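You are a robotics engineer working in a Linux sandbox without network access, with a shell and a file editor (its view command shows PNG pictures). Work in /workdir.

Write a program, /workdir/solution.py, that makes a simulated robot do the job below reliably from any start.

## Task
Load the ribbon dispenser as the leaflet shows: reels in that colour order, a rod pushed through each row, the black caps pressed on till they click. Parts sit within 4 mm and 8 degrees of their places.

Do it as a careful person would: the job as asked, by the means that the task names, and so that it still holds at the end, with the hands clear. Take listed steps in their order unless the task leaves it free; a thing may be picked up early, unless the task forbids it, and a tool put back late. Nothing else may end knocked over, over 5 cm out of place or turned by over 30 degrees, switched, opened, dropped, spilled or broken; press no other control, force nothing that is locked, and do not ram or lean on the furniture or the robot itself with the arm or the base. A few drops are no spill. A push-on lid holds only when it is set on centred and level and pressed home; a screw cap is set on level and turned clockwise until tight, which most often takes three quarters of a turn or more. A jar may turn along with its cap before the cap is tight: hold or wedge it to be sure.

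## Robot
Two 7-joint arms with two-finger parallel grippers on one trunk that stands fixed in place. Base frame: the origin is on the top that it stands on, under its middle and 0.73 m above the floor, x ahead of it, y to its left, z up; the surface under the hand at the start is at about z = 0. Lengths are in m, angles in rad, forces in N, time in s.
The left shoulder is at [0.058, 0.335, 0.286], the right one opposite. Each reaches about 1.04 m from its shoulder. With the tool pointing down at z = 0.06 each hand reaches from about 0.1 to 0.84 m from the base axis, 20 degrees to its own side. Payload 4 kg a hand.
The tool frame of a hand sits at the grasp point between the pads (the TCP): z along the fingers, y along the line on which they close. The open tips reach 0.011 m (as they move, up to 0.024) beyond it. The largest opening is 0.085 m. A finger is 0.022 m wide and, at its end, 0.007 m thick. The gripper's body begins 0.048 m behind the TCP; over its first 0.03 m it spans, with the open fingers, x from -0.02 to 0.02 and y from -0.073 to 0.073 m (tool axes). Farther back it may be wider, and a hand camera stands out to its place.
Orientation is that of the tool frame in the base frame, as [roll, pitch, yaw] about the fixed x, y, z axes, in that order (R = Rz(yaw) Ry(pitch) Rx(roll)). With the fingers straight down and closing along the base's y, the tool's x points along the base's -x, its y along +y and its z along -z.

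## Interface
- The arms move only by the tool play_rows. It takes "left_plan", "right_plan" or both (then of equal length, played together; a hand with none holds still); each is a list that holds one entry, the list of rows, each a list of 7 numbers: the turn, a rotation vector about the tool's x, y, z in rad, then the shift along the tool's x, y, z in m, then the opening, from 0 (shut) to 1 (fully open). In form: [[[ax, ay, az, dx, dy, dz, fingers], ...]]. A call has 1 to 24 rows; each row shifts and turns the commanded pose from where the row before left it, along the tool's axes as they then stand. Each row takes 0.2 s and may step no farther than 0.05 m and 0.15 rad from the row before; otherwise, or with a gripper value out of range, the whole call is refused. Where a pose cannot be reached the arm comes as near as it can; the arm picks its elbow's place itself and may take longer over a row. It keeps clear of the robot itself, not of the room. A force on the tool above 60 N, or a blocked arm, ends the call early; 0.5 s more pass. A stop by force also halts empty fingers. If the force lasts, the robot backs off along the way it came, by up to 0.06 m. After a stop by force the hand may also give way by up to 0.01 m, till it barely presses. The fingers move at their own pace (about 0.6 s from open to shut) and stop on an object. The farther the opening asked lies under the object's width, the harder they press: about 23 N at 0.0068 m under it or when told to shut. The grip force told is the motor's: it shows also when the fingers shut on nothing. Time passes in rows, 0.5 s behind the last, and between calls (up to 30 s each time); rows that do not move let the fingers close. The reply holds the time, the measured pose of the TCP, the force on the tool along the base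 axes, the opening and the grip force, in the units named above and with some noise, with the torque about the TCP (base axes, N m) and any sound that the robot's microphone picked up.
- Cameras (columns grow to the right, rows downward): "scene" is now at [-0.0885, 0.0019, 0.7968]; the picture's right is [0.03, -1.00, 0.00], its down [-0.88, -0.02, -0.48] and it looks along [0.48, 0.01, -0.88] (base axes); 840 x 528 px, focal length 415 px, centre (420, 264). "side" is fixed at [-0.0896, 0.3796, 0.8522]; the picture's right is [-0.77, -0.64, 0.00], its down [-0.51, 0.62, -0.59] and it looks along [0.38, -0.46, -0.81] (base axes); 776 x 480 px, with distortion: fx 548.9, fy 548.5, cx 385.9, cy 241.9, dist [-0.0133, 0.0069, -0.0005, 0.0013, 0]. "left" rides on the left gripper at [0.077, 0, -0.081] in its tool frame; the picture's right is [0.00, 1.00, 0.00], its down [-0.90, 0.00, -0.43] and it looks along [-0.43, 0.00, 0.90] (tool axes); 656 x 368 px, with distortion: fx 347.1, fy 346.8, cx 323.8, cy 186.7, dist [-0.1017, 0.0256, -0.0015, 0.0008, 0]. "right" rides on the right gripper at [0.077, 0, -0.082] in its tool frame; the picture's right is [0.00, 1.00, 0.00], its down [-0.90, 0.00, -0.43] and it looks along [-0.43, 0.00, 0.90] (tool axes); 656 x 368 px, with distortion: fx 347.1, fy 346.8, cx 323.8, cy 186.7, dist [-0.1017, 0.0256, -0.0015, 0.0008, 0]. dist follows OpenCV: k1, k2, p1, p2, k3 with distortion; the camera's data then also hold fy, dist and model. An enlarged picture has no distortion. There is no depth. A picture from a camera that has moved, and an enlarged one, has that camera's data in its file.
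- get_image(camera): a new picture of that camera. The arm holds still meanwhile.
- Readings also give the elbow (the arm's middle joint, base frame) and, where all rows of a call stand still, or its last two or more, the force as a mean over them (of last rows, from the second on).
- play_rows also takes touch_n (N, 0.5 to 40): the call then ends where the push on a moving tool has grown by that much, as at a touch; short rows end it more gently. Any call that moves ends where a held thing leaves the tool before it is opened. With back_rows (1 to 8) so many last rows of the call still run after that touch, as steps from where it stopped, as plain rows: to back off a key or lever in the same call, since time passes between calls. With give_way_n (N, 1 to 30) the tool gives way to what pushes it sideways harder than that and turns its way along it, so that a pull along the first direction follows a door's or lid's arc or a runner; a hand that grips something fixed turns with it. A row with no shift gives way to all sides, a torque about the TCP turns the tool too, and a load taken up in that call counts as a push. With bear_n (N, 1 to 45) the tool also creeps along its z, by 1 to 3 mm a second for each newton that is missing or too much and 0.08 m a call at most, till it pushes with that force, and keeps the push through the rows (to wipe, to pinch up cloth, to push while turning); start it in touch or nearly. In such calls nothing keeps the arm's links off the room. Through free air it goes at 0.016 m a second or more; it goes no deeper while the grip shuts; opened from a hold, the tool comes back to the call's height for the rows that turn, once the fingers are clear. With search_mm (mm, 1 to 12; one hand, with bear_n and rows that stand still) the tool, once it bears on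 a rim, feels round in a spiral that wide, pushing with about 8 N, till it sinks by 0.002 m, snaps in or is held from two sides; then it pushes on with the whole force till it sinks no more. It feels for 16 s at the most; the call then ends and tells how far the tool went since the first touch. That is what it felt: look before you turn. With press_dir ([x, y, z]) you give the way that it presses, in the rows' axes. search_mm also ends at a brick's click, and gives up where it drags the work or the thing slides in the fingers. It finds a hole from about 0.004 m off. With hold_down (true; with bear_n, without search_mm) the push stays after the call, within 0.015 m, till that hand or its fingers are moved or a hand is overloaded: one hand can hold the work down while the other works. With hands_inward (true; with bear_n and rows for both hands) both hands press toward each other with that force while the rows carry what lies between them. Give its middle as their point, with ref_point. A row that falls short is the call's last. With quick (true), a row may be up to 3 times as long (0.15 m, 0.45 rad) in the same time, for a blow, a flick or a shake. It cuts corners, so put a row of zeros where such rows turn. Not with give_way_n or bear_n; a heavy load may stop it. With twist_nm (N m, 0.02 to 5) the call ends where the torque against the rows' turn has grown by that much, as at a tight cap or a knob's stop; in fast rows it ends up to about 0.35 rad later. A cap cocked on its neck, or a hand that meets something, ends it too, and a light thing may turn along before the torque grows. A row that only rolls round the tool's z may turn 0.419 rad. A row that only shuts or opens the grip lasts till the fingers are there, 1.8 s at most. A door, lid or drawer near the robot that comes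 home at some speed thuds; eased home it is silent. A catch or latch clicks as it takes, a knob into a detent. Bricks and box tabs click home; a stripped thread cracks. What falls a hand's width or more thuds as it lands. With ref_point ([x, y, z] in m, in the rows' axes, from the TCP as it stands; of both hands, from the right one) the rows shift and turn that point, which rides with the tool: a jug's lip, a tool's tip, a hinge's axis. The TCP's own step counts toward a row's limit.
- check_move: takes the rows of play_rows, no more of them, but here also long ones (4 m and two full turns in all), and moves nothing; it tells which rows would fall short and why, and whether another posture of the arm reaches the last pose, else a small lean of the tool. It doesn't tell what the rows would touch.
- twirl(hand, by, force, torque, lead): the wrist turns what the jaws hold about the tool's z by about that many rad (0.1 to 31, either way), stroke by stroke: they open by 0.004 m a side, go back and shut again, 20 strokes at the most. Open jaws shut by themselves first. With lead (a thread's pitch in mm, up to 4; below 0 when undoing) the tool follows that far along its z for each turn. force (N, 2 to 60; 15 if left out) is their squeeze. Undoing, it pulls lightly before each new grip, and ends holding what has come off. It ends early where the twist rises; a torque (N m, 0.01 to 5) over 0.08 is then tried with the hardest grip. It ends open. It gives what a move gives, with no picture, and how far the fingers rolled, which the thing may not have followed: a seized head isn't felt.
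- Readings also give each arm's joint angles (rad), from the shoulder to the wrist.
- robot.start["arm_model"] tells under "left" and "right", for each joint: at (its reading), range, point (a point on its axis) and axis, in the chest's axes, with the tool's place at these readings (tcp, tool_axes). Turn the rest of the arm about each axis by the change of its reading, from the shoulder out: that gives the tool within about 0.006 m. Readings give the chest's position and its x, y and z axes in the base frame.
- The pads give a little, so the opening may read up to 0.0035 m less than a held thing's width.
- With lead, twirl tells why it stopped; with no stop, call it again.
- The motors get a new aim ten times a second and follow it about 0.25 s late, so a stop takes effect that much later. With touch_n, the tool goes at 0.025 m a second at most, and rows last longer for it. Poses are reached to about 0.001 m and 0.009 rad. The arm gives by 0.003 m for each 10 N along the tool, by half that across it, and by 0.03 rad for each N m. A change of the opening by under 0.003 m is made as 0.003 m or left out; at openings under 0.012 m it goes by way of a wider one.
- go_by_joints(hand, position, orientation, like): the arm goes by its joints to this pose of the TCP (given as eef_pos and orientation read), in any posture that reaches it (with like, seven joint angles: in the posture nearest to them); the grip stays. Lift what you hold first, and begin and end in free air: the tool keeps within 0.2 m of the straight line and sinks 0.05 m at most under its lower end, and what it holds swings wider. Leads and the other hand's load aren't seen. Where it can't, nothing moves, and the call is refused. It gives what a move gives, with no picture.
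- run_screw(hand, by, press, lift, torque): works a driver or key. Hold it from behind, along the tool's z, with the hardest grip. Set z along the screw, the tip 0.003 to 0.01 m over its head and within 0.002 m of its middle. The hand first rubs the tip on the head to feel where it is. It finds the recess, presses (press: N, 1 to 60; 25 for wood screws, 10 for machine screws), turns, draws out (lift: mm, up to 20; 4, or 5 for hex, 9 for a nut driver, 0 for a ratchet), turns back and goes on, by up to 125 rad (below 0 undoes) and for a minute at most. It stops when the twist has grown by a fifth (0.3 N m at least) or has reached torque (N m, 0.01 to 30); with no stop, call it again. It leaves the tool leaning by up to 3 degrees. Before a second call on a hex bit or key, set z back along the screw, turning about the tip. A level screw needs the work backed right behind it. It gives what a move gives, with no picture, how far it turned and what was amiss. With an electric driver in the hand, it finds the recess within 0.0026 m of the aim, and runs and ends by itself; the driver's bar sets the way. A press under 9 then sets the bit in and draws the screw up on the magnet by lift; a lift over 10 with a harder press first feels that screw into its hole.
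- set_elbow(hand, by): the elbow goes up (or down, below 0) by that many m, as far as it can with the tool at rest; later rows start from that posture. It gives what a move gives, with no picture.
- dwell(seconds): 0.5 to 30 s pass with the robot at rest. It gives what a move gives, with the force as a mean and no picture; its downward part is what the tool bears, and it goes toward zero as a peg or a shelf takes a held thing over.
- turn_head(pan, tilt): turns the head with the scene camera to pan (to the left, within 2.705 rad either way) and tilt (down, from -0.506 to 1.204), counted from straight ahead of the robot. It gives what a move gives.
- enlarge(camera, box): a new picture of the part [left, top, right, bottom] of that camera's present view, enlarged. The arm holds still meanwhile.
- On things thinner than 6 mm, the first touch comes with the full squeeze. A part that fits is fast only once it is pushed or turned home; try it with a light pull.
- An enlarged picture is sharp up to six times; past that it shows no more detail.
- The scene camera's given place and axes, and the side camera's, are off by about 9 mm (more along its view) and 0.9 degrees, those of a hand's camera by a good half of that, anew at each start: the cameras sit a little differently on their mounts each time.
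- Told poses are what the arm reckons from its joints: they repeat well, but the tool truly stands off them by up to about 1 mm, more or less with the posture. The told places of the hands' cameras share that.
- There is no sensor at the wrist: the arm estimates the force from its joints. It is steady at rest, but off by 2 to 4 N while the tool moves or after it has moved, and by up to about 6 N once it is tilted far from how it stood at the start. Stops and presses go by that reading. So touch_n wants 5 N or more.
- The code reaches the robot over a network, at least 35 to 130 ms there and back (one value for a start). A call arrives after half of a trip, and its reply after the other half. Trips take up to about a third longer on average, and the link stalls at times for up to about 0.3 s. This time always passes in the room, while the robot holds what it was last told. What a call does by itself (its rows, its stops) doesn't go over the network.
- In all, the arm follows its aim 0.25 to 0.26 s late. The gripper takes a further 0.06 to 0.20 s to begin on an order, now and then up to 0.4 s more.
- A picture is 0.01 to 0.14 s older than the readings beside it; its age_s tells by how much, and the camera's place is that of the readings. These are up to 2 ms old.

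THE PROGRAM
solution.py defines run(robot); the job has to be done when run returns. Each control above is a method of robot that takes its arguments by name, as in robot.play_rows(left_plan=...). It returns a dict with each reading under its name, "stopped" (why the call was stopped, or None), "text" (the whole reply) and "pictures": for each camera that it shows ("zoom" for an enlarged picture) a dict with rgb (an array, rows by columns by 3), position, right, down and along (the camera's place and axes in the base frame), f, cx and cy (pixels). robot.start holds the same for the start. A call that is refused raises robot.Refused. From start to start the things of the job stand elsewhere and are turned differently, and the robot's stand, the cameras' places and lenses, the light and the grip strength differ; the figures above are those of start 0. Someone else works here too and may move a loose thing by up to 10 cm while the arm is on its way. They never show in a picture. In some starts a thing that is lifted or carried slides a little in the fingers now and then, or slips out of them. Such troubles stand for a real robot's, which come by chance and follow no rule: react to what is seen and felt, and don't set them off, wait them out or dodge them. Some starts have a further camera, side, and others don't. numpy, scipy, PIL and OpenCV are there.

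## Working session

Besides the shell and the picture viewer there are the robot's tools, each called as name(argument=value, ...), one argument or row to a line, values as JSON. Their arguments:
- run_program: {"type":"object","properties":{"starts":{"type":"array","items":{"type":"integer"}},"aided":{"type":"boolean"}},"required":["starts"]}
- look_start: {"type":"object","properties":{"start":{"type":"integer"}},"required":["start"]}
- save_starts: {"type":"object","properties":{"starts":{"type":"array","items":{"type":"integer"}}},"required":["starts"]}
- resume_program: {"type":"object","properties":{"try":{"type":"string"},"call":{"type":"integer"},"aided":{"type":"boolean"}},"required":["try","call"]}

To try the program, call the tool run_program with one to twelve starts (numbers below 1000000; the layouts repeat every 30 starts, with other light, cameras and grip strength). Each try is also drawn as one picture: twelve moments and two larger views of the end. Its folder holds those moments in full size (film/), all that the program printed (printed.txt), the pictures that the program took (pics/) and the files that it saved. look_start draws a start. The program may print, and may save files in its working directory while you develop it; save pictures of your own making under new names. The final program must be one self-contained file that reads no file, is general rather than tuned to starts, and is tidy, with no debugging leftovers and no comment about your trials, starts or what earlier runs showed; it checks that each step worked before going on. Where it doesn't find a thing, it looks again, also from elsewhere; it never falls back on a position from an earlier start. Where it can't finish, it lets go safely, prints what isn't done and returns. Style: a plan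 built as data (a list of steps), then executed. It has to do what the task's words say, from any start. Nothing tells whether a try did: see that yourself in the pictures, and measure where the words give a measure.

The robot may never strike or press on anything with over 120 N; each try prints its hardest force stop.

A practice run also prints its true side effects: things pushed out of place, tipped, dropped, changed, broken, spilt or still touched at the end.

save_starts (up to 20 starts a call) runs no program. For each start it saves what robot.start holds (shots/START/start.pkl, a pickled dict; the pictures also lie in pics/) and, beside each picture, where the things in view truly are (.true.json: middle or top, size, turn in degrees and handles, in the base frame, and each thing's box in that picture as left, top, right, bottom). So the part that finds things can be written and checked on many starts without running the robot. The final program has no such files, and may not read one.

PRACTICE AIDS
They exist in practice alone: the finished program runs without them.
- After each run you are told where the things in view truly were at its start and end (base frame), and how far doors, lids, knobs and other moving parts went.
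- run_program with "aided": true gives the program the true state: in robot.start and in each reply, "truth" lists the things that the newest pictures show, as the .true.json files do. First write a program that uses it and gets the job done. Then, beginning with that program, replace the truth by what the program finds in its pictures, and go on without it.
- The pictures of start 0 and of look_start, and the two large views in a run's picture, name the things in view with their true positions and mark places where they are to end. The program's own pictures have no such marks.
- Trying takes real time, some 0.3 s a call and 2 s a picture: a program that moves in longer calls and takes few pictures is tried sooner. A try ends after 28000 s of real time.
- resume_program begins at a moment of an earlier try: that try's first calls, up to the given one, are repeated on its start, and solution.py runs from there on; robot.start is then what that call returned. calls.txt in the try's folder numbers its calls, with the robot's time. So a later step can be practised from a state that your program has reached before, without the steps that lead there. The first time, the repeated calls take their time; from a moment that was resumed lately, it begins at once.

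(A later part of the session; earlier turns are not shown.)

```bash
cd /workdir; cat parts/d_parts.py parts/f_arm.py
```

```text
# ---------------------------------------------------------------- reels, rods and caps

@dataclass(frozen=True)
class Kind:
    """A sort of part, turned about its axis. The axis points to a rod's tip and out of a cap's bore."""
    name: str
    hand: str
    bodies: tuple  # cylinders: radius, from, to, and the count of points on each side line
    width: float  # where it is gripped
    opening: float  # of the fingers, to go round it
    depth: float  # of its axis beyond the TCP
    grips: tuple  # places along the axis to grip it by, the best first
    spots: int  # how many spots of its colour are tried in a picture
    bevels: tuple = (0, 0)  # of its ends
    rings: tuple = ()  # circles on its ends: radius and place along the axis
    bands: tuple = ()  # circles round its flank, likewise

    @property
    def reach(self):
        return max(np.hypot(radius, end) for radius, *ends, _ in self.bodies for end in ends)


ROD_TIP, ROD_NECK, ROD_END, ROD_RADIUS, CAP_END, RIBBON_RADIUS = 0.0915, -0.0675, -0.0915, 0.004, 0.009, 0.023
REEL = Kind("reel", "left", ((0.024, -0.010, 0.010, 3),), 0.048, 0.066, 0.013, (0, 0.005, -0.005), 4,
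            rings=tuple(product((0.0065, 0.012, 0.017), (0.010, -0.010))), bands=((0.024, 0.0085), (0.024, -0.0085)))
ROD = Kind("rod", "right", ((ROD_RADIUS, ROD_NECK, ROD_TIP, 16), (0.010, ROD_END, ROD_NECK, 5)),
           0.008, 0.017, 0.019, (-0.05, -0.035, -0.02, -0.0085), 12, bevels=(0.001, 0.001))
CAP = Kind("cap", "left", ((0.0099, -CAP_END, CAP_END, 7),), 0.0195, 0.034, 0.020, (-0.005, 0, 0.005), 16,
           bevels=(0.0015, 0.0005), rings=((0.0042, CAP_END),))
LYING_Z = 0.028
SURE, UNSEEN = 0.4, 0.55  # the score of a match that is trusted, and of a piece of shaft that can't be seen
ROUGH = ((0.003, 40), (0.0015, 12), (0.0007, 3))
EXACT = ((0.003, 120), (0.0015, 60), (0.0008, 30), (0.0004, 8), (0.0002, 2))


class Outline:
    """The edges of a kind of part as one view would show them, for many poses at once."""

    def __init__(self, kind, colour, view, point, entry=None):
        self.view, self.scale, self.layers = view, view.scale(point), {}
        self.entry = entry if kind is ROD else None
        self.image = np.dstack([view.crisp_edges(point, 4 if kind is CAP else 0), view.likeness(colour, point)])
        self.colour_weight = 0.15 if kind is CAP else 0.3
        rows = []  # place along the axis, radius, angle from the eye, length, body, facing, on the flank, side line

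        def circle(radius, along, body, facing, on_flank, count):
            rows.extend((along, radius, angle, 2 * np.pi * radius / count, body, facing, on_flank, 0)
                        for angle in round_of(count))

        for body, (radius, start, end, count) in enumerate(kind.bodies):
            piece = (end - start - sum(kind.bevels)) / count
            rows += [(start + kind.bevels[0] + piece * (k + 0.5), min(radius, RIBBON_RADIUS), side * np.pi / 2,
                      piece, body, 0, 0, 1) for k in range(count) for side in (1, -1)]
            for along, facing, bevel in zip((start, end), (-1, 1), kind.bevels):
                circle(radius - bevel, along, body, facing, 1, 22 if radius > 0.005 else 6)
        for radius, along in kind.rings:
            circle(radius, along, 0, np.sign(along), 0, 10)
        for radius, along in kind.bands:
            circle(radius, along, 0, 0, 1, 22)
        self.along, self.radius, angle, self.length, body, self.facing, on_flank, side = np.float32(rows).T
        self.on_flank, self.side, self.cos = on_flank > 0, side > 0, np.cos(angle)
        self.middle = np.float32([(start + end) / 2 for _, start, end, _ in kind.bodies])[body.astype(int)]
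        self.bodies = np.float32(body[:, None] == range(len(kind.bodies)))
        self.girth = np.float32([np.pi * radius + 2 * (end - start) for radius, start, end, _ in kind.bodies])
        self.points = np.column_stack([self.along, self.radius * self.cos, self.radius * np.sin(angle)])
        self.ways = np.column_stack([side, -np.sin(angle) * (1 - side), self.cos * (1 - side)])

    def trace(self, states):
        """Pixel places, outward normals and bodies' middles; weights as an edge and as a bound."""
        centre = np.float32((states[:, :3] - self.view.eye) @ self.view.axes)
        axis = np.float32(states[:, 3:] @ self.view.axes)
        eye_along = -(centre * axis).sum(1, keepdims=True)
        to_eye = -centre - eye_along * axis
        axes = np.stack([axis, unit(to_eye), np.cross(axis, unit(to_eye))], 1)
        points, ways = centre[:, None] + self.points @ axes, self.ways @ axes
        middle = centre[:, None] + self.middle[:, None] * axis[:, None]
        xy, middle = (p[..., :2] / np.maximum(p[..., 2:], 0.005) for p in (points, middle))
        normal = (ways[..., :2] - xy * ways[..., 2:])[..., ::-1] * np.float32([1, -1])
        stretch = norm(normal) + 1e-6
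        normal *= (np.sign((normal * (xy - middle)).sum(-1)) / stretch)[..., None]
        face = (eye_along - self.along) * self.facing / norm(centre)[:, None]
        flank = self.on_flank & (self.cos * norm(to_eye)[:, None] > self.radius)
        edge = np.where(flank | self.side, 1, np.clip(4 * face, 0, 1) * np.where(self.on_flank, 1, 0.7))
        bound = self.on_flank & (self.facing != 0) & ((face > 0) != flank) | self.side
        uv, middle = (p * self.view.focal + np.float32(self.view.centre) for p in (xy, middle))
        weight = self.length * np.minimum(stretch, 1) * self.view.inside(uv, 4)
        return uv, normal, middle, edge * weight, bound * weight

    def score(self, states, coarseness):
        """From about 0 to 1, how well the picture bears out each pose by its edges and its colour."""
        width = max(0.8, 0.6 * max(coarseness, 0.0004) * self.scale)
        if coarseness not in self.layers:
            layer = blur(self.image, width)
            layer[..., :2] *= 2.5 * width
            layer[..., :2] /= np.maximum(1, norm(layer[..., :2]))[..., None]
            self.layers[coarseness] = layer
        uv, normal, middle, edge, bound = self.trace(states)
        gap = (1.5 * width + 0.0005 * self.scale) * normal
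        on, inner, outer, core = (sample(self.layers[coarseness], places) for places in
                                  (uv, uv - gap, uv + gap, (uv + middle) / 2))
        x, y = np.moveaxis(normal, -1, 0)
        aligned = np.maximum(on[..., 0] * (x * x - y * y) + on[..., 1] * 2 * x * y, 0)
        coloured = ((inner + core) / 2 - outer)[..., 2]
        if self.entry:
            unseen = (self.along > self.entry(states[:, :3], states[:, 3:])[:, None] + 0.003) & (self.radius < 0.005)
            aligned[unseen] = coloured[unseen] = UNSEEN
        edges = (aligned * edge) @ self.bodies / (edge @ self.bodies + 0.4 * self.girth)
        colour = (coloured * bound) @ self.bodies / (bound @ self.bodies + 0.1 * self.girth)
        by_body = 1.3 * (1 - self.colour_weight) * edges + self.colour_weight * colour
        return (by_body.mean(1) + by_body.min(1)) / 2


def round_of(count):
    return (np.arange(count) + 0.5) * 2 * np.pi / count


def with_unit_axes(states):
    return np.column_stack([states[:, :3], unit(states[:, 3:])])


def lying(states):
    """The poses, kept to the heights at which a part can lie."""
    return np.column_stack([states[:, :2], np.clip(states[:, 2], 0.008, 0.07), unit(states[:, 3:])])


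@dataclass(eq=False)
class Part:
    """One reel, rod or cap, and where it was last seen."""
    kind: Kind
    colour: str
    centre: np.ndarray = None
    axis: np.ndarray = None
    score: float = 0.0

    def __str__(self):
        return f"{self.colour} {self.kind.name}"

    def at(self, along):
        return self.centre + along * self.axis

    def distance(self, points):
        along = (points - self.centre) @ self.axis
        across = norm(points - self.centre - along[..., None] * self.axis)
        outs = [np.stack([across - radius, np.maximum(start - along, along - end)], -1)
                for radius, start, end, _ in self.kind.bodies]
        return np.min([norm(np.maximum(out, 0)) + np.minimum(out.max(-1), 0) for out in outs], 0)

    def points(self):
        """Points all over its surface."""
        local = [(along, radius * np.cos(angle), radius * np.sin(angle))
                 for radius, start, end, count in self.kind.bodies
                 for along in np.linspace(start, end, count) for angle in round_of(12)]
        return self.centre + np.array(local) @ frame(self.axis, RANDOM.normal(size=3)).T

    def match(self, views, states, tidy=with_unit_axes, levels=EXACT, entry=None):
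        """The part as these views show it, sought from those poses."""
        outlines = [Outline(self.kind, self.colour, view, states[:, :3].mean(0), entry) for view in views]
        seen = self.best_match(outlines, states, tidy, levels)
        if self.kind is CAP and sum(seen.bore_evidence(view) for view in views) < 0:
            seen.axis = -seen.axis
        return seen

    def best_match(self, outlines, states, tidy, levels):
        state, score = climb(lambda states, coarseness: np.mean([o.score(states, coarseness) for o in outlines], 0),
                             tidy(states), np.repeat([1, 1.3 / self.kind.reach], 3), levels, tidy)
        return Part(self.kind, self.colour, state[:3], state[3:], score)

    def bore_evidence(self, view):
        """Above zero where the view shows a cap's dark bore on its axis' end, or a blank face on the other."""
        facing = unit(view.eye - self.centre) @ self.axis
        face, across = self.at(np.copysign(CAP_END, facing)), frame(self.axis, view.eye - self.centre)[:, 1:]
        ring = np.array([heading(angle)[:2] for angle in round_of(16)]) @ across.T
        bore, rim = (np.median(sample(view.rgb.mean(2), view.project(face + radius * ring))) + 3
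                     for radius in (0.002, 0.0072))
        return facing * abs(facing) * np.clip(np.log(rim / bore) - 0.2, -0.25, 0.25)

    def has_its_colour(self, views):
        """Whether, in these views, no other ribbon's colour suits a reel better than its own."""
        points = self.centre + 0.8 * (self.points() - self.centre)

        def share(colour):
            return sum(sample(view.likeness(colour, self.centre), view.project(points)).sum() for view in views)

        return self.kind is not REEL or max(RIBBONS, key=share) == self.colour

    def sightings(self, view, odds, entry):
        """Matches at the likeliest spots of one view, weighed by the odds that it lies there."""
        outline, found = Outline(self.kind, self.colour, view, view.on_level(view.size / 2, LYING_Z), entry), []
        size, likeness = self.kind.bodies[-1][0] * outline.scale / 2, np.maximum(outline.image[..., 2], 0)
        spots = [(value * odds(spot, view) ** 3, *spot)
                 for value, row, column in peaks(blur(likeness, size) - blur(likeness, 3 * size), 50, int(3 * size))
                 for spot in [view.on_level(np.array([column, row]), LYING_Z)] if value > 0.08]
        for value, *spot in sorted(spots, reverse=True)[:self.kind.spots]:
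            if value > 0:
                states = poses_near(np.array(spot), 0.008, count=2500)
                if self.kind is ROD:
                    states[:, 3:] = unit(flat(states[:, 3:])) + 0.04 * Z
                    states[:, :3] -= (ROD_NECK + ROD_END) / 2 * states[:, 3:]
                seen = self.best_match([outline], states, lying, ROUGH)
                centre = view.on_level(view.project(seen.centre), LYING_Z)
                found.append(replace(seen, centre=centre, score=seen.score * odds(centre, view)))
        return found


def poses_near(centre, spread, axis=None, wobble=0.0, count=3000):
    """Random poses round a place, turned any way unless an axis is given."""
    axes = RANDOM.normal(size=(count, 3))
    return np.column_stack([centre + spread * RANDOM.normal(size=(count, 3)),
                            axes if axis is None else axis + wobble * axes])


# ---------------------------------------------------------------- the arms

WIDEST = 0.085
LEAST_SPAN, MOST_SPAN, MOST_ACROSS, MOST_OUT = 0.258, 0.70, 0.5, 0.125  # from a shoulder to its wrist
CAMERA_SEAT, CAMERA_WAY = np.array([0.077, 0, -0.081]), np.array([-0.43, 0, 0.90])
BODY_FRONT = -0.048  # where the gripper's body begins, behind the TCP


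class Pose(NamedTuple):
    """A place and axes of the tool."""
    p: np.ndarray
    R: np.ndarray

    def at(self, local):
        return self.p + local @ self.R.T

    def moved(self, shift):
        return Pose(self.p + shift, self.R)

    def back(self, distance):
        return self.moved(-distance * self.R[:, 2])

    def raised(self, height):
        return self.moved(max(0, height - self.p[2]) * Z)

    def turned(self, vector, pivot):
        return Pose(pivot + turn(vector) @ (self.p - pivot), turn(vector) @ self.R)

    def toward(self, other, share):
        return Pose(self.p + share * (other.p - self.p), self.R @ turn(share * rotvec(self.R.T @ other.R)))

    def turn_to(self, other):
        return norm(rotvec(self.R.T @ other.R))

    @property
    def tilt(self):
        return angle_between(self.R[:, 2], -Z)


def finger_reach(opening):
    """How far the finger tips stand beyond the TCP."""
    return 0.024 - 0.057 * (1 - np.sqrt(1 - (opening / 0.114 - 0.103) ** 2))


@cache
def hand_points(opening):
    """Points all over the pads, finger links, body, wrist and camera, in the tool's frame."""
    tip, gap = finger_reach(opening), opening / 2
    blocks = [((-0.011, 0.011), (gap, gap + 0.007), (tip - 0.037, tip), 0.008),
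              ((-0.0135, 0.0135), (gap, gap + 0.025), (BODY_FRONT, tip - 0.037), 0.014),
              ((-0.02, 0.02), (0, 0.073), (-0.078, BODY_FRONT), 0.02),
              ((-0.04, 0.04), (0, 0.045), (-0.33, -0.085), 0.045),
              ((0.045, 0.1), (0, 0.025), (-0.115, -0.068), 0.028)]
    half = np.array([point for *spans, cell in blocks for point in
                     product(*(np.linspace(a, b, int(np.ceil((b - a) / cell)) + 1) for a, b in spans))])
    return np.concatenate([half, half * [1, -1, 1]])


def squared(axes):
    """Axes in the tool's frame as the pads leave them: lying along their faces, or straight across."""
    return unit(axes * np.where(abs(axes[..., 1:2]) > 0.7, Y, X + Z))


class Hold(Part):
    """A part as it lies in the tool's frame, gripped by its flank or by its two end faces."""

    @property
    def by_faces(self):
        return abs(self.axis[1]) > 0.7

    @property
    def gripped(self):
        """The place along its axis where the pads' middles meet its flank."""
        return -self.centre[0] / self.axis[0]

    @property
    def width(self):
        return 2 * self.kind.bodies[0][2] if self.by_faces else self.kind.width

    @property
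    def opening(self):
        return self.width + 0.008 if self.by_faces else self.kind.opening

    def tool_for(self, centre, axis, roll=0.0):
        """The pose of the tool that puts the part there, rolled about its axis from the most upright one."""
        R = turn(roll * axis) @ frame(axis, -Z if abs(axis[2]) < 0.99 else X) @ frame(self.axis, Z).T
        return Pose(centre - R @ self.centre, R)


class Arm:
    """One arm: its readings, the pose that it was last told, and what it holds."""

    def __init__(self, robot, side):
        self.robot, self.side, self.camera = robot, side, Camera(side)
        self.inward = -Y if side == "left" else Y
        self.rest = Pose(np.array([0.36, 0, 0.36]) - 0.4 * self.inward, frame(self.inward))
        model = robot.start["arm_model"][side]
        points, axes = np.array(model["point"]), np.array(model["axis"])
        self.shoulder = np.array([*points[0, :2], points[1, 2]]) + robot.start["chest position"]
        links = np.diff([points[1], points[3], points[5], model["tcp"]], axis=0)
        self.upper, self.lower, self.hand = norm(links)
        self.roll_signs = np.sign((axes[::2] * [Z, *links]).sum(1))
        self.part, self.hold, self.held_width, self.clicked = None, None, 0, False
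        self.read(robot.start)
        self.aim, self.opening = self.pose, self.width

    def read(self, reply):
        self.pose = Pose(np.array(reply[f"{self.side}_eef_pos"]),
                         Rotation.from_euler("xyz", reply[f"{self.side}_orientation"]).as_matrix())
        self.width, self.force = reply[f"{self.side}_width"], np.array(reply[f"{self.side}_wrist_force"])
        self.joints, self.elbow = np.array(reply[f"{self.side}_joint angles"]), np.array(reply[f"{self.side}_elbow"])
        self.clicked |= any(sound in str(reply.get("heard")) for sound in ("snap", "click"))

    def look(self):
        return View(self.robot.get_image(camera=self.side)["pictures"][self.side], self.camera)

    def wrist(self, pose):
        return pose.back(self.hand).p - self.shoulder

    def posture(self, pose):
        """The joint angles that reach the pose with the elbow straight up."""
        wrist, tool = self.wrist(pose), pose.R[:, 2]
        across = unit(np.cross(Z, wrist))
        elbow = np.arccos(np.clip((wrist @ wrist - self.upper ** 2 - self.lower ** 2)
                                  / (2 * self.upper * self.lower), -1, 1))
        lift = angle_between(Z, wrist) - np.arctan2(self.lower * np.sin(elbow), self.upper + self.lower * np.cos(elbow))
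        forearm = turn((lift + elbow) * across) @ Z
        hinge = unit(np.cross(forearm, tool))
        rolls = self.roll_signs * [angle_about(Z, Y, across), 0, angle_about(forearm, across, hinge),
                                   angle_about(tool, hinge, -pose.R[:, 1])]
        return np.insert(rolls, [1, 2, 3], [lift, elbow, angle_between(forearm, tool)])

    def reaches(self, pose):
        """Whether the pose is within the joints' ranges, and clear of the resting other arm and of side walls."""
        wrist = self.wrist(pose)
        return (LEAST_SPAN - 0.002 < norm(wrist) < MOST_SPAN and
                wrist @ (self.inward - 0.2 * X) < MOST_ACROSS and wrist @ self.inward > -MOST_OUT and
                (abs(self.posture(pose)) < [2.2, 2.0, 1, 3, 2.0, 1.95, 2.7]).all())

    @property
    def strayed(self):
        """Whether the arm has wandered far from the posture with the elbow up."""
        return abs(self.joints - self.posture(self.pose)).max() > 1.1

    def leaned(self, pose, axis=Y, pivot=None, least=LEAST_SPAN):
        """The pose, leaned about the axis just so far that the wrist keeps clear of the shoulder."""
        axis = axis * np.sign(np.cross(axis, -pose.R[:, 2]) @ (pose.p - self.shoulder + 0.1 * X))
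        for angle in np.arange(0, 0.9, 0.01):
            leaned = pose.turned(angle * axis, pose.p if pivot is None else pivot)
            if norm(self.wrist(leaned)) >= least:
                break
        return leaned

    def unwound(self, start, end):
        """Poses from start to end, turning the long way round if that keeps the last joint within its range."""
        def way(twist):
            plain = Pose(end.p, end.R @ turn(-twist * Z))
            return [Pose(p, R @ turn(share * twist * Z)) for share in np.linspace(0, 1, 9)
                    for p, R in [start.toward(plain, share)]]

        def strain(poses):
            return max(2.8, *abs(np.unwrap([self.posture(self.leaned(pose))[6] for pose in poses])))

        return min(map(way, (0, 3, -3)), key=strain)

    def path(self, way, step):
        """Poses along the way, each within one row of the last, leaned where they pass the shoulder."""
        poses = [self.aim]
        for start, end in zip([self.aim, *way], way):
            count = int(max(norm(end.p - start.p) / step, start.turn_to(end) / 0.125) + 0.999) or 1
            for k in range(1, count + 1):
                last, pose = poses[-1], start.toward(end, k / count)
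                pose = pose if end is way[-1] and k == count else self.leaned(pose, least=LEAST_SPAN - 0.006)
                pieces = int(last.turn_to(pose) / 0.135) + 1
                poses += [last.toward(pose, (piece + 1) / pieces) for piece in range(pieces)]
        return poses[1:]

    def plan(self, poses):
        """The rows of play_rows that lead through these poses, as its argument."""
        rows = [[*rotvec(last.R.T @ pose.R), *(pose.p - last.p) @ last.R, min(1, self.opening / WIDEST)]
                for last, pose in zip([self.aim, *poses], poses)]
        return {f"{self.side}_plan": [np.array(rows).tolist()]}

    def check_grip(self):
        """Raises if the fingers have closed further on what they hold. Unless they shut, it hangs at their tips."""
        if self.part and self.width < self.held_width - 0.003:
            self.read(self.robot.dwell(seconds=1))
            if self.width < 0.003:
                raise Trouble(f"the {self.let_be()} slipped out of the fingers")
            self.held_width, self.hold.centre = self.width, self.hold.centre + 0.01 * Z
            raise Trouble(f"the {self.part} has slid in the fingers")

    def arrived(self, reply, goal, free):
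        """Takes in the reply to a move, and tells whether it ran to its end. Raises if it went wrong."""
        self.read(reply)
        short = norm(self.pose.p - goal.p) > (0.01 if free else 0.015) or self.pose.turn_to(goal) > 0.15
        if reply["stopped"] or "out of reach" in reply["text"] or short and norm(self.force) < 12:
            self.aim = self.pose
        else:
            self.aim = goal.toward(self.pose, 0.4 if free and not short else 0)
        self.check_grip()
        if short and not reply["stopped"]:
            raise Trouble(f"the {self.side} arm fell short of its aim")
        return not reply["stopped"]

    def mind_elbow(self):
        """Raises an elbow that has swung out to the side, where it might meet the room."""
        if abs((self.elbow - self.shoulder) @ unit(np.cross(Z, self.wrist(self.pose)))) > 0.1:
            self.arrived(self.robot.set_elbow(hand=self.side, by=0.3), self.aim, False)

    def go(self, *way, step=0.04, opening=None, touch=None, free=True):
        """Moves along the poses. With a touch force it tells whether it got there; else a stop raises."""
        self.opening = self.opening if opening is None else opening
        path, options = self.path(way, step), {"touch_n": touch} if touch else {}
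        count = 24 if touch else 12
        for poses in (path[first:first + count] for first in range(0, len(path), count)):
            if free and not touch and self.pose.p[2] > 0.07:
                self.mind_elbow()
            reply = self.robot.play_rows(**self.plan(poses), **options)
            if not self.arrived(reply, poses[-1], free and not touch):
                if touch:
                    return False
                raise Trouble(f"the {self.side} arm was stopped: {reply['stopped']}")
        return True

    def feel(self, goal, force, slack, step=0.005):
        """Feels its way straight to the goal, and tells whether it came within the slack of it.

        The force is only an estimate, so a touch counts once it has come twice at the same place.
        """
        way, left = unit(goal.p - self.aim.p), np.inf
        for _ in range(8):
            done = self.go(goal, step=step, touch=force)
            before, left = left, (goal.p - self.pose.p) @ way
            if done or left < slack:
                return True
            if left > before - 0.0015:
                break
            self.go(goal.moved(-(left + 0.003) * way))
        return False

    def grip(self, opening):
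        self.go(self.aim, opening=opening, free=False)

    def take(self, part):
        """Shuts the fingers on the part."""
        with suppress(Trouble):
            self.grip(0)
        self.note_hold(part)
        if abs(self.width - self.hold.width + 0.001) > 0.0035 or norm(self.pose.p - self.aim.p) > 0.006:
            self.grip(min(WIDEST, max(self.hold.opening, self.width + 0.012)))
            raise Trouble(f"the fingers did not shut on the {part} as they should")
        self.part, self.held_width = part, self.width

    def note_hold(self, seen):
        """Keeps how the part lies in the tool's frame, where the pads centre it between them."""
        centre, axis = np.array([seen.centre - self.pose.p, seen.axis]) @ self.pose.R
        self.hold = Hold(seen.kind, seen.colour, centre * [1, 0, 1], squared(axis))

    def held(self, pose):
        """The held part as it would lie with the tool at that pose."""
        return Part(self.hold.kind, self.hold.colour, pose.at(self.hold.centre), pose.R @ self.hold.axis)

    def let_be(self):
        """Notes that the part is no longer held, and where it was left."""
        part, left = self.part, self.held(self.pose)
        part.centre, part.axis, self.part = left.centre, left.axis, None
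        return part

    def release(self):
        self.let_be()
        self.grip(self.hold.width + 0.011)

    def placing(self, hold, centre, axis):
        """The pose, as upright as can be, that puts a part there with that hold."""
        if hold.kind is REEL:
            axis = axis * np.copysign(1, (axis @ self.inward) * hold.axis[0])
        return self.leaned(hold.tool_for(centre, axis), axis, centre)

    def behind(self, point, way):
        """The pose in which the shut fingers push that way on the point.

        The left ones lie flat on it, which keeps a cap square. The right ones lean back to leave them room.
        """
        lean, overlap = (0, 0.009) if self.side == "left" else (0.365, 0.003)
        R = frame(way + lean * Z)
        return self.leaned(Pose(point - overlap * Z - R @ [0.011, 0, finger_reach(0)], R), way, point)

    def straighten(self):
        """Goes by its joints to the rest pose, in the posture from which the whole job is within reach."""
        reply = self.robot.go_by_joints(hand=self.side, position=self.rest.p.tolist(),
                                        orientation=Rotation.from_matrix(self.rest.R).as_euler("xyz").tolist(),
                                        like=self.posture(self.rest).tolist())
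        if not self.arrived(reply, self.rest, True):
            raise Trouble(f"the {self.side} arm was stopped: {reply['stopped']}")
```

```bash
cd /workdir; cat parts/g_bench.py; cat mkres2.py x1.py harness.py mk.py ed.py
```

```text
# ---------------------------------------------------------------- the bench: seeing and getting about

HEAD_POSES = ((0, 1.1), (0.5, 1.0), (-0.5, 1.0), (0, 0.8))
# Views of the dispenser for each hand's camera: turn of the hand, height, and shift along x and y.
SURVEY_VIEWS = ((0, 0.12, 0, 0), (0.8, 0.09, 0, 0), (-0.8, 0.09, 0, 0), (0, 0.07, 0.05, 0), (0, 0.07, -0.05, 0))
# The trunk's round foot, its bracket and its pole, and the two shoulders.
ROBOT_BODY = np.array([*(box((-x, x), (-y, y), (0, 0.06)) for x, y in ((0.05, 0.022), (0.037, 0.037), (0.022, 0.05))),
                       box((-0.11, 0.073), (-0.03, 0.03), (0.06, 0.11)), box((-0.1, 0.025), (-0.03, 0.03), (0.1, 1)),
                       *(box((0, 0.115), (s * 0.275, s * 0.39), (0, 0.33)) for s in (1, -1))])
WORKSPACE = box((-0.12, 0.68), (-0.58, 0.58), (-1, 1))[None]  # beyond it there may be walls
FINE_SPANS = (0.004, 0.003, 0.002, 0.001, 0.001)
CARRY_STEP, TRAVEL_HEIGHTS = 0.025, (0.11, 0.14, 0.19, 0.26, 0.34)


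class Bench:
    """The robot and all that it knows of what stands before it."""

    def __init__(self, robot):
        self.robot, self.scene = robot, Camera("scene")
        self.arms = {side: Arm(robot, side) for side in ("left", "right")}
        self.overview = self.dispenser = self.leaflet = None
        self.parts, self.fitted, self.misses = [], [], []

    def turn_head(self, pan, tilt):
        self.robot.turn_head(pan=pan, tilt=tilt)
        self.overview = View(self.robot.get_image(camera="scene")["pictures"]["scene"], self.scene)

    def zoom(self, point, half_width, wide=None):
        """An enlarged view round that point, by the camera of the wide view or else from the head."""
        wide = wide or self.overview
        half = wide.size * np.clip(half_width * wide.scale(point) / wide.size[0], 1 / 12, 1 / 2)
        middle = np.clip(wide.project(point), half, wide.size - half)
        reply = self.robot.enlarge(camera=wide.camera.name, box=np.r_[middle - half, middle + half].round(2).tolist())
        return View(reply["pictures"]["zoom"], wide.camera)

    def look_at(self, arm, part):
        """A view of the part by the hand's camera, enlarged if it is a cap."""
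        return self.zoom(part.centre, 0.055, arm.look()) if part.kind is CAP else arm.look()

    def ready_arms(self):
        """Lifts the hands and sends them to rest, the right one first, which leaves the left one room."""
        left, right = self.arms.values()
        right.go(right.aim.raised(right.rest.p[2]), Pose(right.rest.p, right.aim.R))
        right.straighten()
        left.go(left.aim.raised(left.rest.p[2]))
        left.straighten()

    def find_dispenser(self):
        """Takes the guess whose edges agree best, allowing for how the head's camera may sit."""
        for head_pose in HEAD_POSES:
            self.turn_head(*head_pose)
            fits = []
            for guess in dispenser_guesses(self.overview):
                dispenser = Dispenser(guess)
                view = self.zoom(dispenser.at(AXLE_Z * Z), 0.16)
                dispenser.fit([view], (0.012, 0.008, 0.004, 0.002, 0.001), 0.02)
                view.camera = replace(self.scene)
                fits.append((Dispenser(dispenser.place).fit([view], FINE_SPANS, 0.02, HEAD_MOUNT), dispenser))
                if fits[-1][0] > WELL_AGREED:
                    break
            agreement, dispenser = max(fits, key=itemgetter(0))
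            if agreement > AGREED:
                self.dispenser = dispenser
                return
        raise Trouble("the dispenser is nowhere to be seen")

    def calibrate_hand(self, arm):
        """Learns how a hand's camera sits and sees colours, and tells where it finds the dispenser."""
        self.make_way(arm)
        views = []
        for angle, height, x, y in SURVEY_VIEWS:
            target = self.dispenser.at([x, y, AXLE_Z])
            arm.go(arm.leaned(Pose(target + height * Z, turn(angle * Z) @ arm.rest.R), pivot=target), opening=WIDEST)
            views.append(arm.look())
        agreement, found, arm.camera.mount = best_hand_fit(views, self.dispenser)
        if agreement < AGREED:
            raise Trouble(f"the {arm.side} camera's views of the dispenser don't agree")
        arm.camera.grey = found.grey(views)
        return found

    def calibrate(self):
        """Finds the dispenser, and with it as the target learns how each camera sits and sees colours."""
        self.make_way()
        self.find_dispenser()
        view = self.zoom(self.dispenser.at(AXLE_Z * Z), 0.16)
        ray = view.ray(view.project(self.dispenser.at(AXLE_Z * Z)))
        right, self.dispenser = [self.calibrate_hand(self.arms[side]) for side in ("right", "left")]
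        if norm(right.at(0 * Z) - self.dispenser.at(0 * Z)) > 0.005:
            raise Trouble("the hands' cameras don't agree where the dispenser is")
        self.scene.mount[3:] += rotvec(swing(ray, self.dispenser.at(AXLE_Z * Z) - view.eye)) @ view.told_axes
        if self.dispenser.fit([view], FINE_SPANS, 0, HEAD_MOUNT) < AGREED:
            raise Trouble("the head's view of the dispenser doesn't agree with the hands'")
        self.scene.grey = self.dispenser.grey([view])

    def read_leaflet(self):
        self.make_way()
        for head_pose in HEAD_POSES:
            if head_pose is not HEAD_POSES[0]:
                self.turn_head(*head_pose)
            self.leaflet = Leaflet(self.overview)
            colours = self.leaflet.read(self.zoom(self.leaflet.at(PATCHES).mean(0), 0.15))
            if colours:
                return colours
        raise Trouble("the leaflet's colours can't be made out")

    def track_dispenser(self):
        """Follows the dispenser, should the board have shifted."""
        before = self.dispenser.place
        view = self.zoom(self.dispenser.at(AXLE_Z * Z), 0.16)
        agreement = self.dispenser.fit([view], (0.002, 0.001, 0.001), 0.002)
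        if agreement < AGREED:
            self.dispenser.place = before
            agreement = self.dispenser.fit([view], (0.02, 0.008, 0.004, 0.002, 0.001), 0.01)
        if agreement < AGREED or norm((self.dispenser.place - before) * [1, 1, 0.05]) < 0.0005:
            self.dispenser.place = before
        return agreement >= AGREED

    def clearance(self, points, but=None):
        """How far the points keep from the table and all that is known to stand on it, but for one part."""
        things = [self.dispenser, self.leaflet, *(p for p in self.parts if p is not but and p.centre is not None)]
        low = points[points[:, 2] < points[:, 2].min() + 0.1]
        return min(points[:, 2].min(), box_distance(points, ROBOT_BODY).min(), -box_distance(points, WORKSPACE).max(),
                   *(thing.distance(points if thing is self.leaflet else low).min() for thing in things if thing))

    def room(self, arm, pose, opening, but=None):
        return self.clearance(pose.at(hand_points(round(opening, 3))), but or arm.part)

    def travel(self, arm, goal, opening=None):
        """Takes the hand up, across at the lowest height that is free, and down to the goal."""
        for height in TRAVEL_HEIGHTS:
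            across = arm.unwound(arm.aim.raised(height), goal.raised(height))
            rooms = [self.room(arm, pose, arm.opening) for pose in across[1:-1]]
            if arm.part:
                rooms += [self.clearance(arm.held(pose).points(), arm.part) for pose in across[1:-1]]
            if min(rooms) > 0.005:
                break
        arm.go(*across, goal, step=CARRY_STEP if arm.part else 0.04, opening=opening)

    def make_way(self, worker=None):
        """Sends the other arm, or both, to rest. An empty arm whose posture has strayed is set right there."""
        for arm in self.arms.values():
            strayed = arm.strayed and not arm.part
            if (arm is not worker or strayed) and norm(arm.aim.p - arm.rest.p) > 0.01:
                arm.go(arm.aim.raised(0.16))
                with suppress(Trouble):
                    self.travel(arm, arm.rest)
            if arm is not worker and norm(arm.aim.p - arm.rest.p) > 0.01 or arm.strayed and not arm.part:
                arm.straighten()

    def hand_for(self, kind, point):
        """The hand that fits such parts, unless the point lies too far over on the other's side."""
        own, other = sorted(self.arms.values(), key=lambda arm: arm.side != kind.hand)
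        return own if point @ own.inward < 0.2 else other

    def viewpoints(self, arm, points, distance):
        """Two free poses from which the hand's camera sees the points from different sides, past the walls."""
        point, options = points.mean(0), []
        for angle, tilt, farther in product(np.arange(-3, 3.1, 0.6), (0, 0.35, 0.7, -0.45), (0, 0.05, 0.12)):
            R = turn(tilt * unit(np.cross(point, Z))) @ turn(angle * Z) @ arm.rest.R
            pose = Pose(point - R @ (CAMERA_SEAT + (distance + farther) * CAMERA_WAY), R)
            pose = arm.leaned(pose, pivot=point)
            unseen = hidden(self.dispenser.local(points), self.dispenser.local(pose.at(CAMERA_SEAT)), np.array(WALLS))
            options.append((abs(abs(angle) - 0.6) + 3 * abs(tilt) + 15 * farther + 8 * unseen.mean(), pose))
        chosen = []
        for _, pose in sorted(options, key=itemgetter(0)):
            sight = point - pose.at(CAMERA_SEAT)
            if (all(angle_between(sight, point - other.at(CAMERA_SEAT)) > 0.35 for other in chosen)
                    and arm.reaches(pose) and self.room(arm, pose, WIDEST) > 0.01):
                chosen.append(pose)
                if len(chosen) == 2:
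                    return sorted(chosen, key=arm.aim.turn_to)
        return []

    def odds(self, part, spot, view):
        """Nil out of reach, on the leaflet's pictures and on the fingers; lower where something else stands."""
        uv = view.project(spot)
        sheet = np.float32(view.project(self.leaflet.at(SHEET_CORNERS)))
        if (box_distance(spot[None], WORKSPACE)[0] > -0.05 or box_distance(spot[None], ROBOT_BODY)[0] < 0 or
                cv2.pointPolygonTest(sheet, uv.tolist(), False) > 0 or not view.inside(uv, 12) or
                view.camera is not self.scene and uv[1] > 0.65 * view.size[1]):
            return 0
        others = [self.leaflet, *(p for p in self.parts if p.colour != part.colour and p.centre is not None)]
        crowded = (abs(self.dispenser.local(spot)[:2]) < 0.085).all() or any(o.distance(spot) < 0.022 for o in others)
        return 0.75 if crowded else 1

    def trust(self, seen, part):
        """The match's score: nil if it is only another part, fitted already, and less where grips have failed."""
        def near(other):
            return other is not part and other.colour == seen.colour and norm(other.centre - seen.centre) < 0.015

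        return 0 if any(map(near, self.fitted)) else seen.score * (0.7 + 0.3 * 0.6 ** sum(map(near, self.misses)))

    def depth(self, part):
        """How far the tip of a rod is in a row; below zero if it isn't, and for other parts."""
        return ROD_TIP - self.dispenser.entry(part.centre, part.axis) if part.kind is ROD else -np.inf

    def outside(self, part):
        """Points over the part's surface, but for the piece of a rod that is in a row."""
        points = part.points()
        return points[(points - part.centre) @ part.axis < ROD_TIP - self.depth(part)]

    def sunk(self, seen, part):
        """Whether the match lies inside the table, the dispenser, a cradle or a fitted part, as no real part can."""
        if self.depth(seen) < ROD_TIP and self.dispenser.distance(seen.centre[None])[0] < 0:
            return True
        points, things = self.outside(seen), [self.dispenser, *(other for other in self.fitted if other is not part)]
        return min(points[:, 2].min(), *(thing.distance(points).min() for thing in things)) < -0.0045

    def fallen(self, seen, part):
        """The match as it would lie had it dropped straight down."""
        for _ in range(6):
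            seen = replace(seen, centre=seen.centre - max(0, self.clearance(seen.points(), part)) * Z)
        return seen

    def closest_match(self, part, guess, views):
        """The part as close views show it near the guess. A match in mid-air is tried again from below."""
        def match(near):
            wide = (near.axis, 0.2) if part.kind is ROD else ()
            states = [poses_near(near.centre, 0.007, near.axis, 0.08), poses_near(near.centre, 0.010, *wide)]
            return part.match(views, np.concatenate(states), entry=self.dispenser.entry)

        seen = match(guess)
        fallen = self.fallen(seen, part)
        return seen if norm(fallen.centre - seen.centre) < 0.005 else max(seen, match(fallen), key=lambda m: m.score)

    def sightings(self, part, views):
        """Distinct places where the views may show the part, the likeliest first."""
        odds, found = partial(self.odds, part), []
        matches = [replace(seen, score=self.trust(seen, part))
                   for view in views for seen in part.sightings(view, odds, self.dispenser.entry)]
        for seen in sorted(matches, key=lambda seen: -seen.score):
            if seen.score > 0.7 * SURE and all(norm(seen.centre - other.centre) > 0.025 for other in found):
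                found.append(seen)
        return found

    def board_views(self):
        self.make_way()
        return [self.zoom(self.dispenser.at([0, y, LYING_Z]), 0.26) for y in (0.2, -0.2)]

    def survey(self, views, *kinds):
        """Notes where the views show the parts of these kinds that are still loose."""
        loose = [part for part in self.parts if part.kind in kinds and part not in self.fitted]
        for colour in dict.fromkeys(part.colour for part in loose):
            alike = [part for part in loose if part.colour == colour]
            found = [seen for seen in self.sightings(alike[0], views)[:len(alike)] if seen.score > SURE]
            for part, seen in zip_longest(alike, sorted(found, key=lambda seen: seen.centre @ (Y - X))):
                part.centre, part.axis = (seen.centre, seen.axis) if seen else (None, None)

    def inspect(self, part, guess, again=True):
        """Looks closely from two sides where the part is thought to be, and tells whether it is there."""
        arm, views = self.hand_for(part.kind, guess.centre), []
        self.make_way(arm)
        with suppress(Trouble):
            for pose in self.viewpoints(arm, self.outside(guess), 0.16 + 1.1 * part.kind.reach):
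                self.travel(arm, pose, WIDEST)
                views.append(self.look_at(arm, guess))
        if not views:
            return False
        seen = self.closest_match(part, guess, views)
        if self.trust(seen, part) < SURE or self.sunk(seen, part) or not seen.has_its_colour(views):
            return again and any(self.inspect(part, other, False) for other in self.sightings(part, [arm.look()])[:1])
        for twin in self.parts:
            if twin.colour == part.colour and twin.centre is not None and seen.distance(twin.centre) < 0.008:
                twin.centre = None
        sunk = np.clip(-self.clearance(seen.points(), part), 0, 0.0015)
        part.centre, part.axis = seen.centre + sunk * Z, seen.axis
        return True

    def searches(self, kind):
        """Views of ever more of the table: from the head, and then from the hand."""
        views = self.board_views()
        self.survey(views, kind)
        yield views
        yield [self.zoom(np.array([x, y, 0]), 0.3) for x in (0.5, 0.15) for y in (0.45, 0, -0.45)]
        for y, x in product((0.3, 0, -0.3, 0.42, -0.42), (0.25, 0.5)):
            spot = x * X - y * self.arms[kind.hand].inward
            arm = self.hand_for(kind, spot)
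            self.make_way(arm)
            for pose in self.viewpoints(arm, spot[None], 0.4)[:1]:
                with suppress(Trouble):
                    self.travel(arm, pose, WIDEST)
                yield [arm.look()]

    def locate(self, part):
        """Finds the part exactly: where it was last seen, or else by searching."""
        if part.centre is not None and self.inspect(part, self.fallen(part, part)):
            return
        for views in self.searches(part.kind):
            if any(self.inspect(part, seen, False) for seen in self.sightings(part, views)[:3]):
                return
        part.centre, self.misses = None, []
        raise Trouble(f"the {part} is nowhere to be seen")


# solution.py = harness version + a run() that picks the job up in mid-try, with the calibration in cSTART.pkl:  mkres2.py START 'setup code' [extra file]
import sys,os; from dbg import *
start,setup=sys.argv[1:3]; C,F=pickle.load(open(f'c{start}.pkl','rb')); cams={k:(c.mount.tolist(),np.array(c.grey).tolist()) for k,c in C.items()}
os.system("python3 mk.py '%s'"%os.environ.get('CFG','{}'))
s=open('solution.py').read().replace('_run = run\n',(open(sys.argv[3]).read() if len(sys.argv)>3 else '')+'''def _run(robot):
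    job=Job(robot); cams=%r
    for k,c in dict(scene=job.scene,left=job.arms['left'].camera,right=job.arms['right'].camera).items():
        if k in cams: c.mount,c.grey=map(np.array,cams[k])
    job.dispenser=Dispenser(%r); job.turn_head(0,1.1); job.leaflet=Leaflet(job.overview)
    plan=job.plan=make_plan('yellow orange red pink purple blue teal green'.split()); job.parts=[s.part for s in plan]; L,R=job.arms.values()
%s
'''%(cams,F.place.tolist(),''.join('    '+l+'\n' for l in setup.split('\n'))))
open('solution.py','w').write(s)
_arr2 = Arm.arrived
def arr2(s, reply, goal, free):
    r = _arr2(s, reply, goal, free); f = lambda k: np.array(reply[k + '_eef_pos']) * 1000
    log('      arr', SPY.n, s.side, 'off', (s.pose.p - goal.p) * 1000, 'L', f('left'), 'R', f('right'), 'F', np.array(reply['left_wrist_force']), np.array(reply['right_wrist_force']), 'T' if reply['stopped'] else '')
    return r
Arm.arrived = arr2


# ======== development harness ========
import pickle, time as _time, traceback
np.set_printoptions(precision=1, suppress=True, linewidth=200)
LOG = open('log.txt', 'w'); RECORDS = []; _print = print
CONFIG = __CONFIG__
def log(*a): LOG.write(' '.join(map(str, a)) + '\n'); LOG.flush()
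def print(*a): log('PRINT', *a); _print(*a)
class Spy:
    def __init__(s, robot): s.r = robot; s.start = robot.start; s.Refused = robot.Refused; s.n = 0; s.t = 0; s.truth = []; s.drop = None
    def __getattr__(s, name):
        def call(**kw):
            s.n += 1
            r = getattr(s.r, name)(**kw); s.t = r.get('time', s.t)
            for k, p in (r.get('pictures') or {}).items(): p['n'] = (s.n, k); p['truth'] = r.get('truth', [])
            s.text = r.get('text')
            if r.get('heard') or (r.get('stopped') and 'touch_n' not in kw): log('   call', s.n, 'heard', r.get('heard'), 'stopped', r.get('stopped'))
            return r
        return call
_vinit = View.__init__
def _init(s, picture, camera): _vinit(s, picture, camera); s.n = picture.get('n'); s.truth = picture.get('truth', []); globals()['LASTVIEW'] = s
View.__init__ = _init
def true_error(seen, views):
    key = {'rod': 'rod', 'cap': 'cap', 'reel': seen.colour + ' ribbon'}[seen.kind.name]
    T = [t for v in views for t in v.truth if key in t['name']]
    if not T: return None, ''
    t = min(T, key=lambda t: norm(seen.centre - t['centre']))
    return t, 'err %s true yaw %s tilt %s' % ((seen.centre - t['centre']) * 1000, t.get('yaw'), t.get('tilt'))
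_match = Part.match
def match(s, views, states, *a, **kw):
    import sys
    seen = _match(s, views, states, *a, **kw); t, e = true_error(seen, views); who = sys._getframe(1).f_code.co_name
    if who == 'match' and sys._getframe(2).f_code.co_name == 'closest_match': who = 'inspect'
    if who == 'match': SCORES.append(round(float(seen.score), 2))
    else: log('   %s %s %s score %.2f at %s axis %s %s' % (who, [v.n[0] for v in views], seen, seen.score, seen.centre * 1000, np.round(seen.axis, 2).tolist(), e))
    RECORDS.append(dict(who=who, kind=s.kind.name, colour=s.colour, views=[(v.n, v.camera.mount.copy(), v.camera.grey.copy()) for v in views], seen=(seen.centre, seen.axis, seen.score), truth=t, guess=states.mean(0), poses={k: tuple(a.pose) for k, a in JOB.arms.items()}, place=JOB.dispenser.place.copy()))
    return seen
Part.match = match
_gauge = Job.gauge_rod
def gauge_rod(s, arm):
    before = arm.hold
    try: _gauge(s, arm)
    except Trouble as t: log('   GAUGE failed', SPY.n, t); raise
    seen = arm.held(arm.pose); log('   gauge', SPY.n, 'hold', before.centre * 1000, '%.3f ->' % before.axis[2], arm.hold.centre * 1000, '%.3f' % arm.hold.axis[2], true_error(seen, [LASTVIEW])[1], 'tilt %.1f' % np.degrees(np.arccos(seen.axis[2])))
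Job.gauge_rod = gauge_rod
SCORES = []; _done = Job.shows_done
def shows_done(s, view, step, *a):
    SCORES.clear(); r = _done(s, view, step, *a); log('   shows_done', view.n[0], view.camera.name, step.part, r, *SCORES)
    import sys
    return r and not (CONFIG.get('blind') and step.part.kind is ROD and sys._getframe(1).f_code.co_name == 'review')
Job.shows_done = shows_done
_fit = Dispenser.fit
def fit(s, views, *a):
    r = _fit(s, views, *a)
    if a[1] == 0.003: return r
    pass; T = [t for v in views for t in v.truth if 'dispenser' in t['name']]
    log('   fit', [v.n[0] for v in views], views[0].camera.name, '%.2f' % r, s.place * 1000, T and (T[0]['centre'], T[0]['yaw']) or ''); return r
Dispenser.fit = fit
_arrived = Arm.arrived
def arrived(s, reply, goal, free):
    try: return _arrived(s, reply, goal, free)
    except Trouble as t:
        log('   TROUBLE call', SPY.n, t, 'goal', goal.p * 1000, 'off', (s.pose.p - goal.p) * 1000, 'joints', np.round(reply[s.side + '_joint angles'], 2).tolist(), [v for k, v in reply.items() if 'out of reach' in k], 'F', s.force); raise
Arm.arrived = arrived
_str = Arm.straighten
def straighten(s):
    if STEP: log('   STRAIGHTEN call', SPY.n + 1, s.side, np.round(s.joints, 2).tolist())
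    _str(s)
Arm.straighten = straighten
_mind = Arm.mind_elbow
def mind(s):
    n, e = SPY.n, s.elbow; _mind(s)
    if SPY.n > n or abs(e[1]) > 0.5: log('   ELBOW call', SPY.n, s.side, e * 1000, s.elbow * 1000)
Arm.mind_elbow = mind
_feel = Arm.feel
def feel(s, goal, *a):
    import sys
    if sys._getframe(1).f_code.co_name == 'start_rod' and FAULTS.get(STEP.row):
        kind, v = FAULTS[STEP.row].pop(0); way = JOB.dispenser.way; log('   FAULT', kind, v)
        if kind == 'shallow': goal = goal.moved(-(JOB.depth(s.held(goal)) - v) * way)
        else: s.go(s.aim.moved(np.array(v))); goal = goal.moved(np.array(v))
    n = SPY.n; r = _feel(s, goal, *a); log('   feel', s.side, n + 1, 'calls', SPY.n - n, r, (s.pose.p - goal.p) * 1000, 'F', s.force, 'w %.1f' % (s.width * 1000)); return r
Arm.feel = feel
_sight = Bench.sightings
def sightings(s, part, views):
    r = _sight(s, part, views); log('   sightings', [v.n[0] for v in views], part, *['%.2f%s' % (x.score, np.round(x.centre * 1000).astype(int)) for x in r[:4]]); return r
Bench.sightings = sightings
_perform = Job.perform
def perform(s, step):
    global STEP
    STEP = step; log('STEP', step, 'try', step.tries + 1, 'call', SPY.n, 't', SPY.t, 'real %.0f cpu %.0f' % (_time.time() - T0, _time.process_time())); _perform(s, step)
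Job.perform = perform
_best = Job.best_grasp
def best(s, arm, step):
    p, o = _best(s, arm, step); log('   GRASP', step.part, 'axis', np.round(step.part.axis @ p.R, 1).tolist(), 'tilt %.2f room %.1f' % (p.tilt, 1000 * s.room(arm, p, o, step.part))); return p, o
Job.best_grasp = best
_both = Job.move_both
def both(s, goals, step):
    r = _both(s, goals, step); L, R = s.arms['left'], s.arms['right']; log('   squeeze', r, L.clicked, L.force[1], R.force[1], 'y %.1f %.1f' % (L.pose.p[1] * 1000, R.pose.p[1] * 1000)); return r
Job.move_both = both
_travel = Bench.travel
def travel(s, arm, goal, opening=None):
    key = '%s %s' % (STEP.part.colour, STEP.row) if STEP else None
    if arm.part and key in DROPS:
        share, spin = DROPS.pop(key); mid = arm.aim.raised(0.11).toward(goal.raised(0.11), share); mid = mid.turned(np.array(spin, float), mid.p)
        arm.go(arm.aim.raised(0.11), mid); log('   DROP', key)
        SPY.play_rows(**{arm.side + '_plan': [[[0] * 6 + [(arm.hold.width + 0.012) / 0.085]]]}); arm.grip(0)
    _travel(s, arm, goal, opening)
Bench.travel = travel
_locate = Bench.locate
def locate(s, part):
    _locate(s, part); key = '%s %s' % (part.colour, STEP.row)
    if STEP.tries == 1 and key in CONFIG.get('shifts', {}): part.centre = part.centre + CONFIG['shifts'][key] * part.axis; log('   SHIFT', key)
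Bench.locate = locate
_jinit = Job.__init__
def jinit(s, robot):
    global JOB
    JOB = s; _jinit(s, robot)
Job.__init__ = jinit
_give = Job.give_up
def give_up(s):
    log(traceback.format_exc()[-700:]); _give(s)
Job.give_up = give_up
_run = run
def run(robot):
    global SPY, T0, STEP, DROPS, FAULTS
    SPY = Spy(robot); T0 = _time.time(); STEP = None
    DROPS = dict(CONFIG.get('drops', {})); FAULTS = {k: list(v) for k, v in CONFIG.get('faults', {}).items()}
    if CONFIG.get('random'):
        g = np.random.default_rng(int(abs(robot.start['left_eef_pos'][0] * 1e4 + robot.start['pictures']['scene']['rgb'].sum() % 1000)))
        keys = [c + ' far' for c in ('yellow', 'orange', 'red', 'pink')] + [c + ' near' for c in ('purple', 'blue', 'teal', 'green')]
        n = CONFIG['random']
        for k in [*g.choice(keys, n[0], False), *g.choice(['wood far', 'wood near'], n[1], False), *g.choice(['black far', 'black near'], n[2], False)]:
            DROPS[str(k)] = (g.uniform(0.1, 1), g.normal(size=3) * CONFIG.get('spin', 0.15))
        log('DROPS', DROPS)
    try: _run(SPY)
    except Exception: print(traceback.format_exc()[-900:])
    log('END calls', SPY.n, 't', SPY.t, 'real %.0f' % (_time.time() - T0))
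    pickle.dump(RECORDS, open('records.pkl', 'wb'))
import glob,sys
def source():
    return ''.join(open(f).read() for f in sorted(glob.glob('/workdir/parts/*.py')))
if __name__=='__main__':
    open('/workdir/core.py','w').write(source())
    if len(sys.argv)>1:
        open('/workdir/solution.py','w').write(source()+('' if sys.argv[1]=='final' else open('/workdir/harness.py').read().replace('__CONFIG__',sys.argv[1])))
def edit(p,*pairs):
    p='/workdir/'+p; s=open(p).read()
    for a,b in pairs:
        assert s.count(a)==1,(p,a,s.count(a))
        s=s.replace(a,b)
    open(p,'w').write(s)
def between(p,a,b,new):
    p='/workdir/'+p; s=open(p).read(); assert s.count(a)==1,(a,s.count(a)); i=s.index(a); j=s.index(b,i+1) if b else len(s)
    open(p,'w').write(s[:i]+new+s[j:])
```

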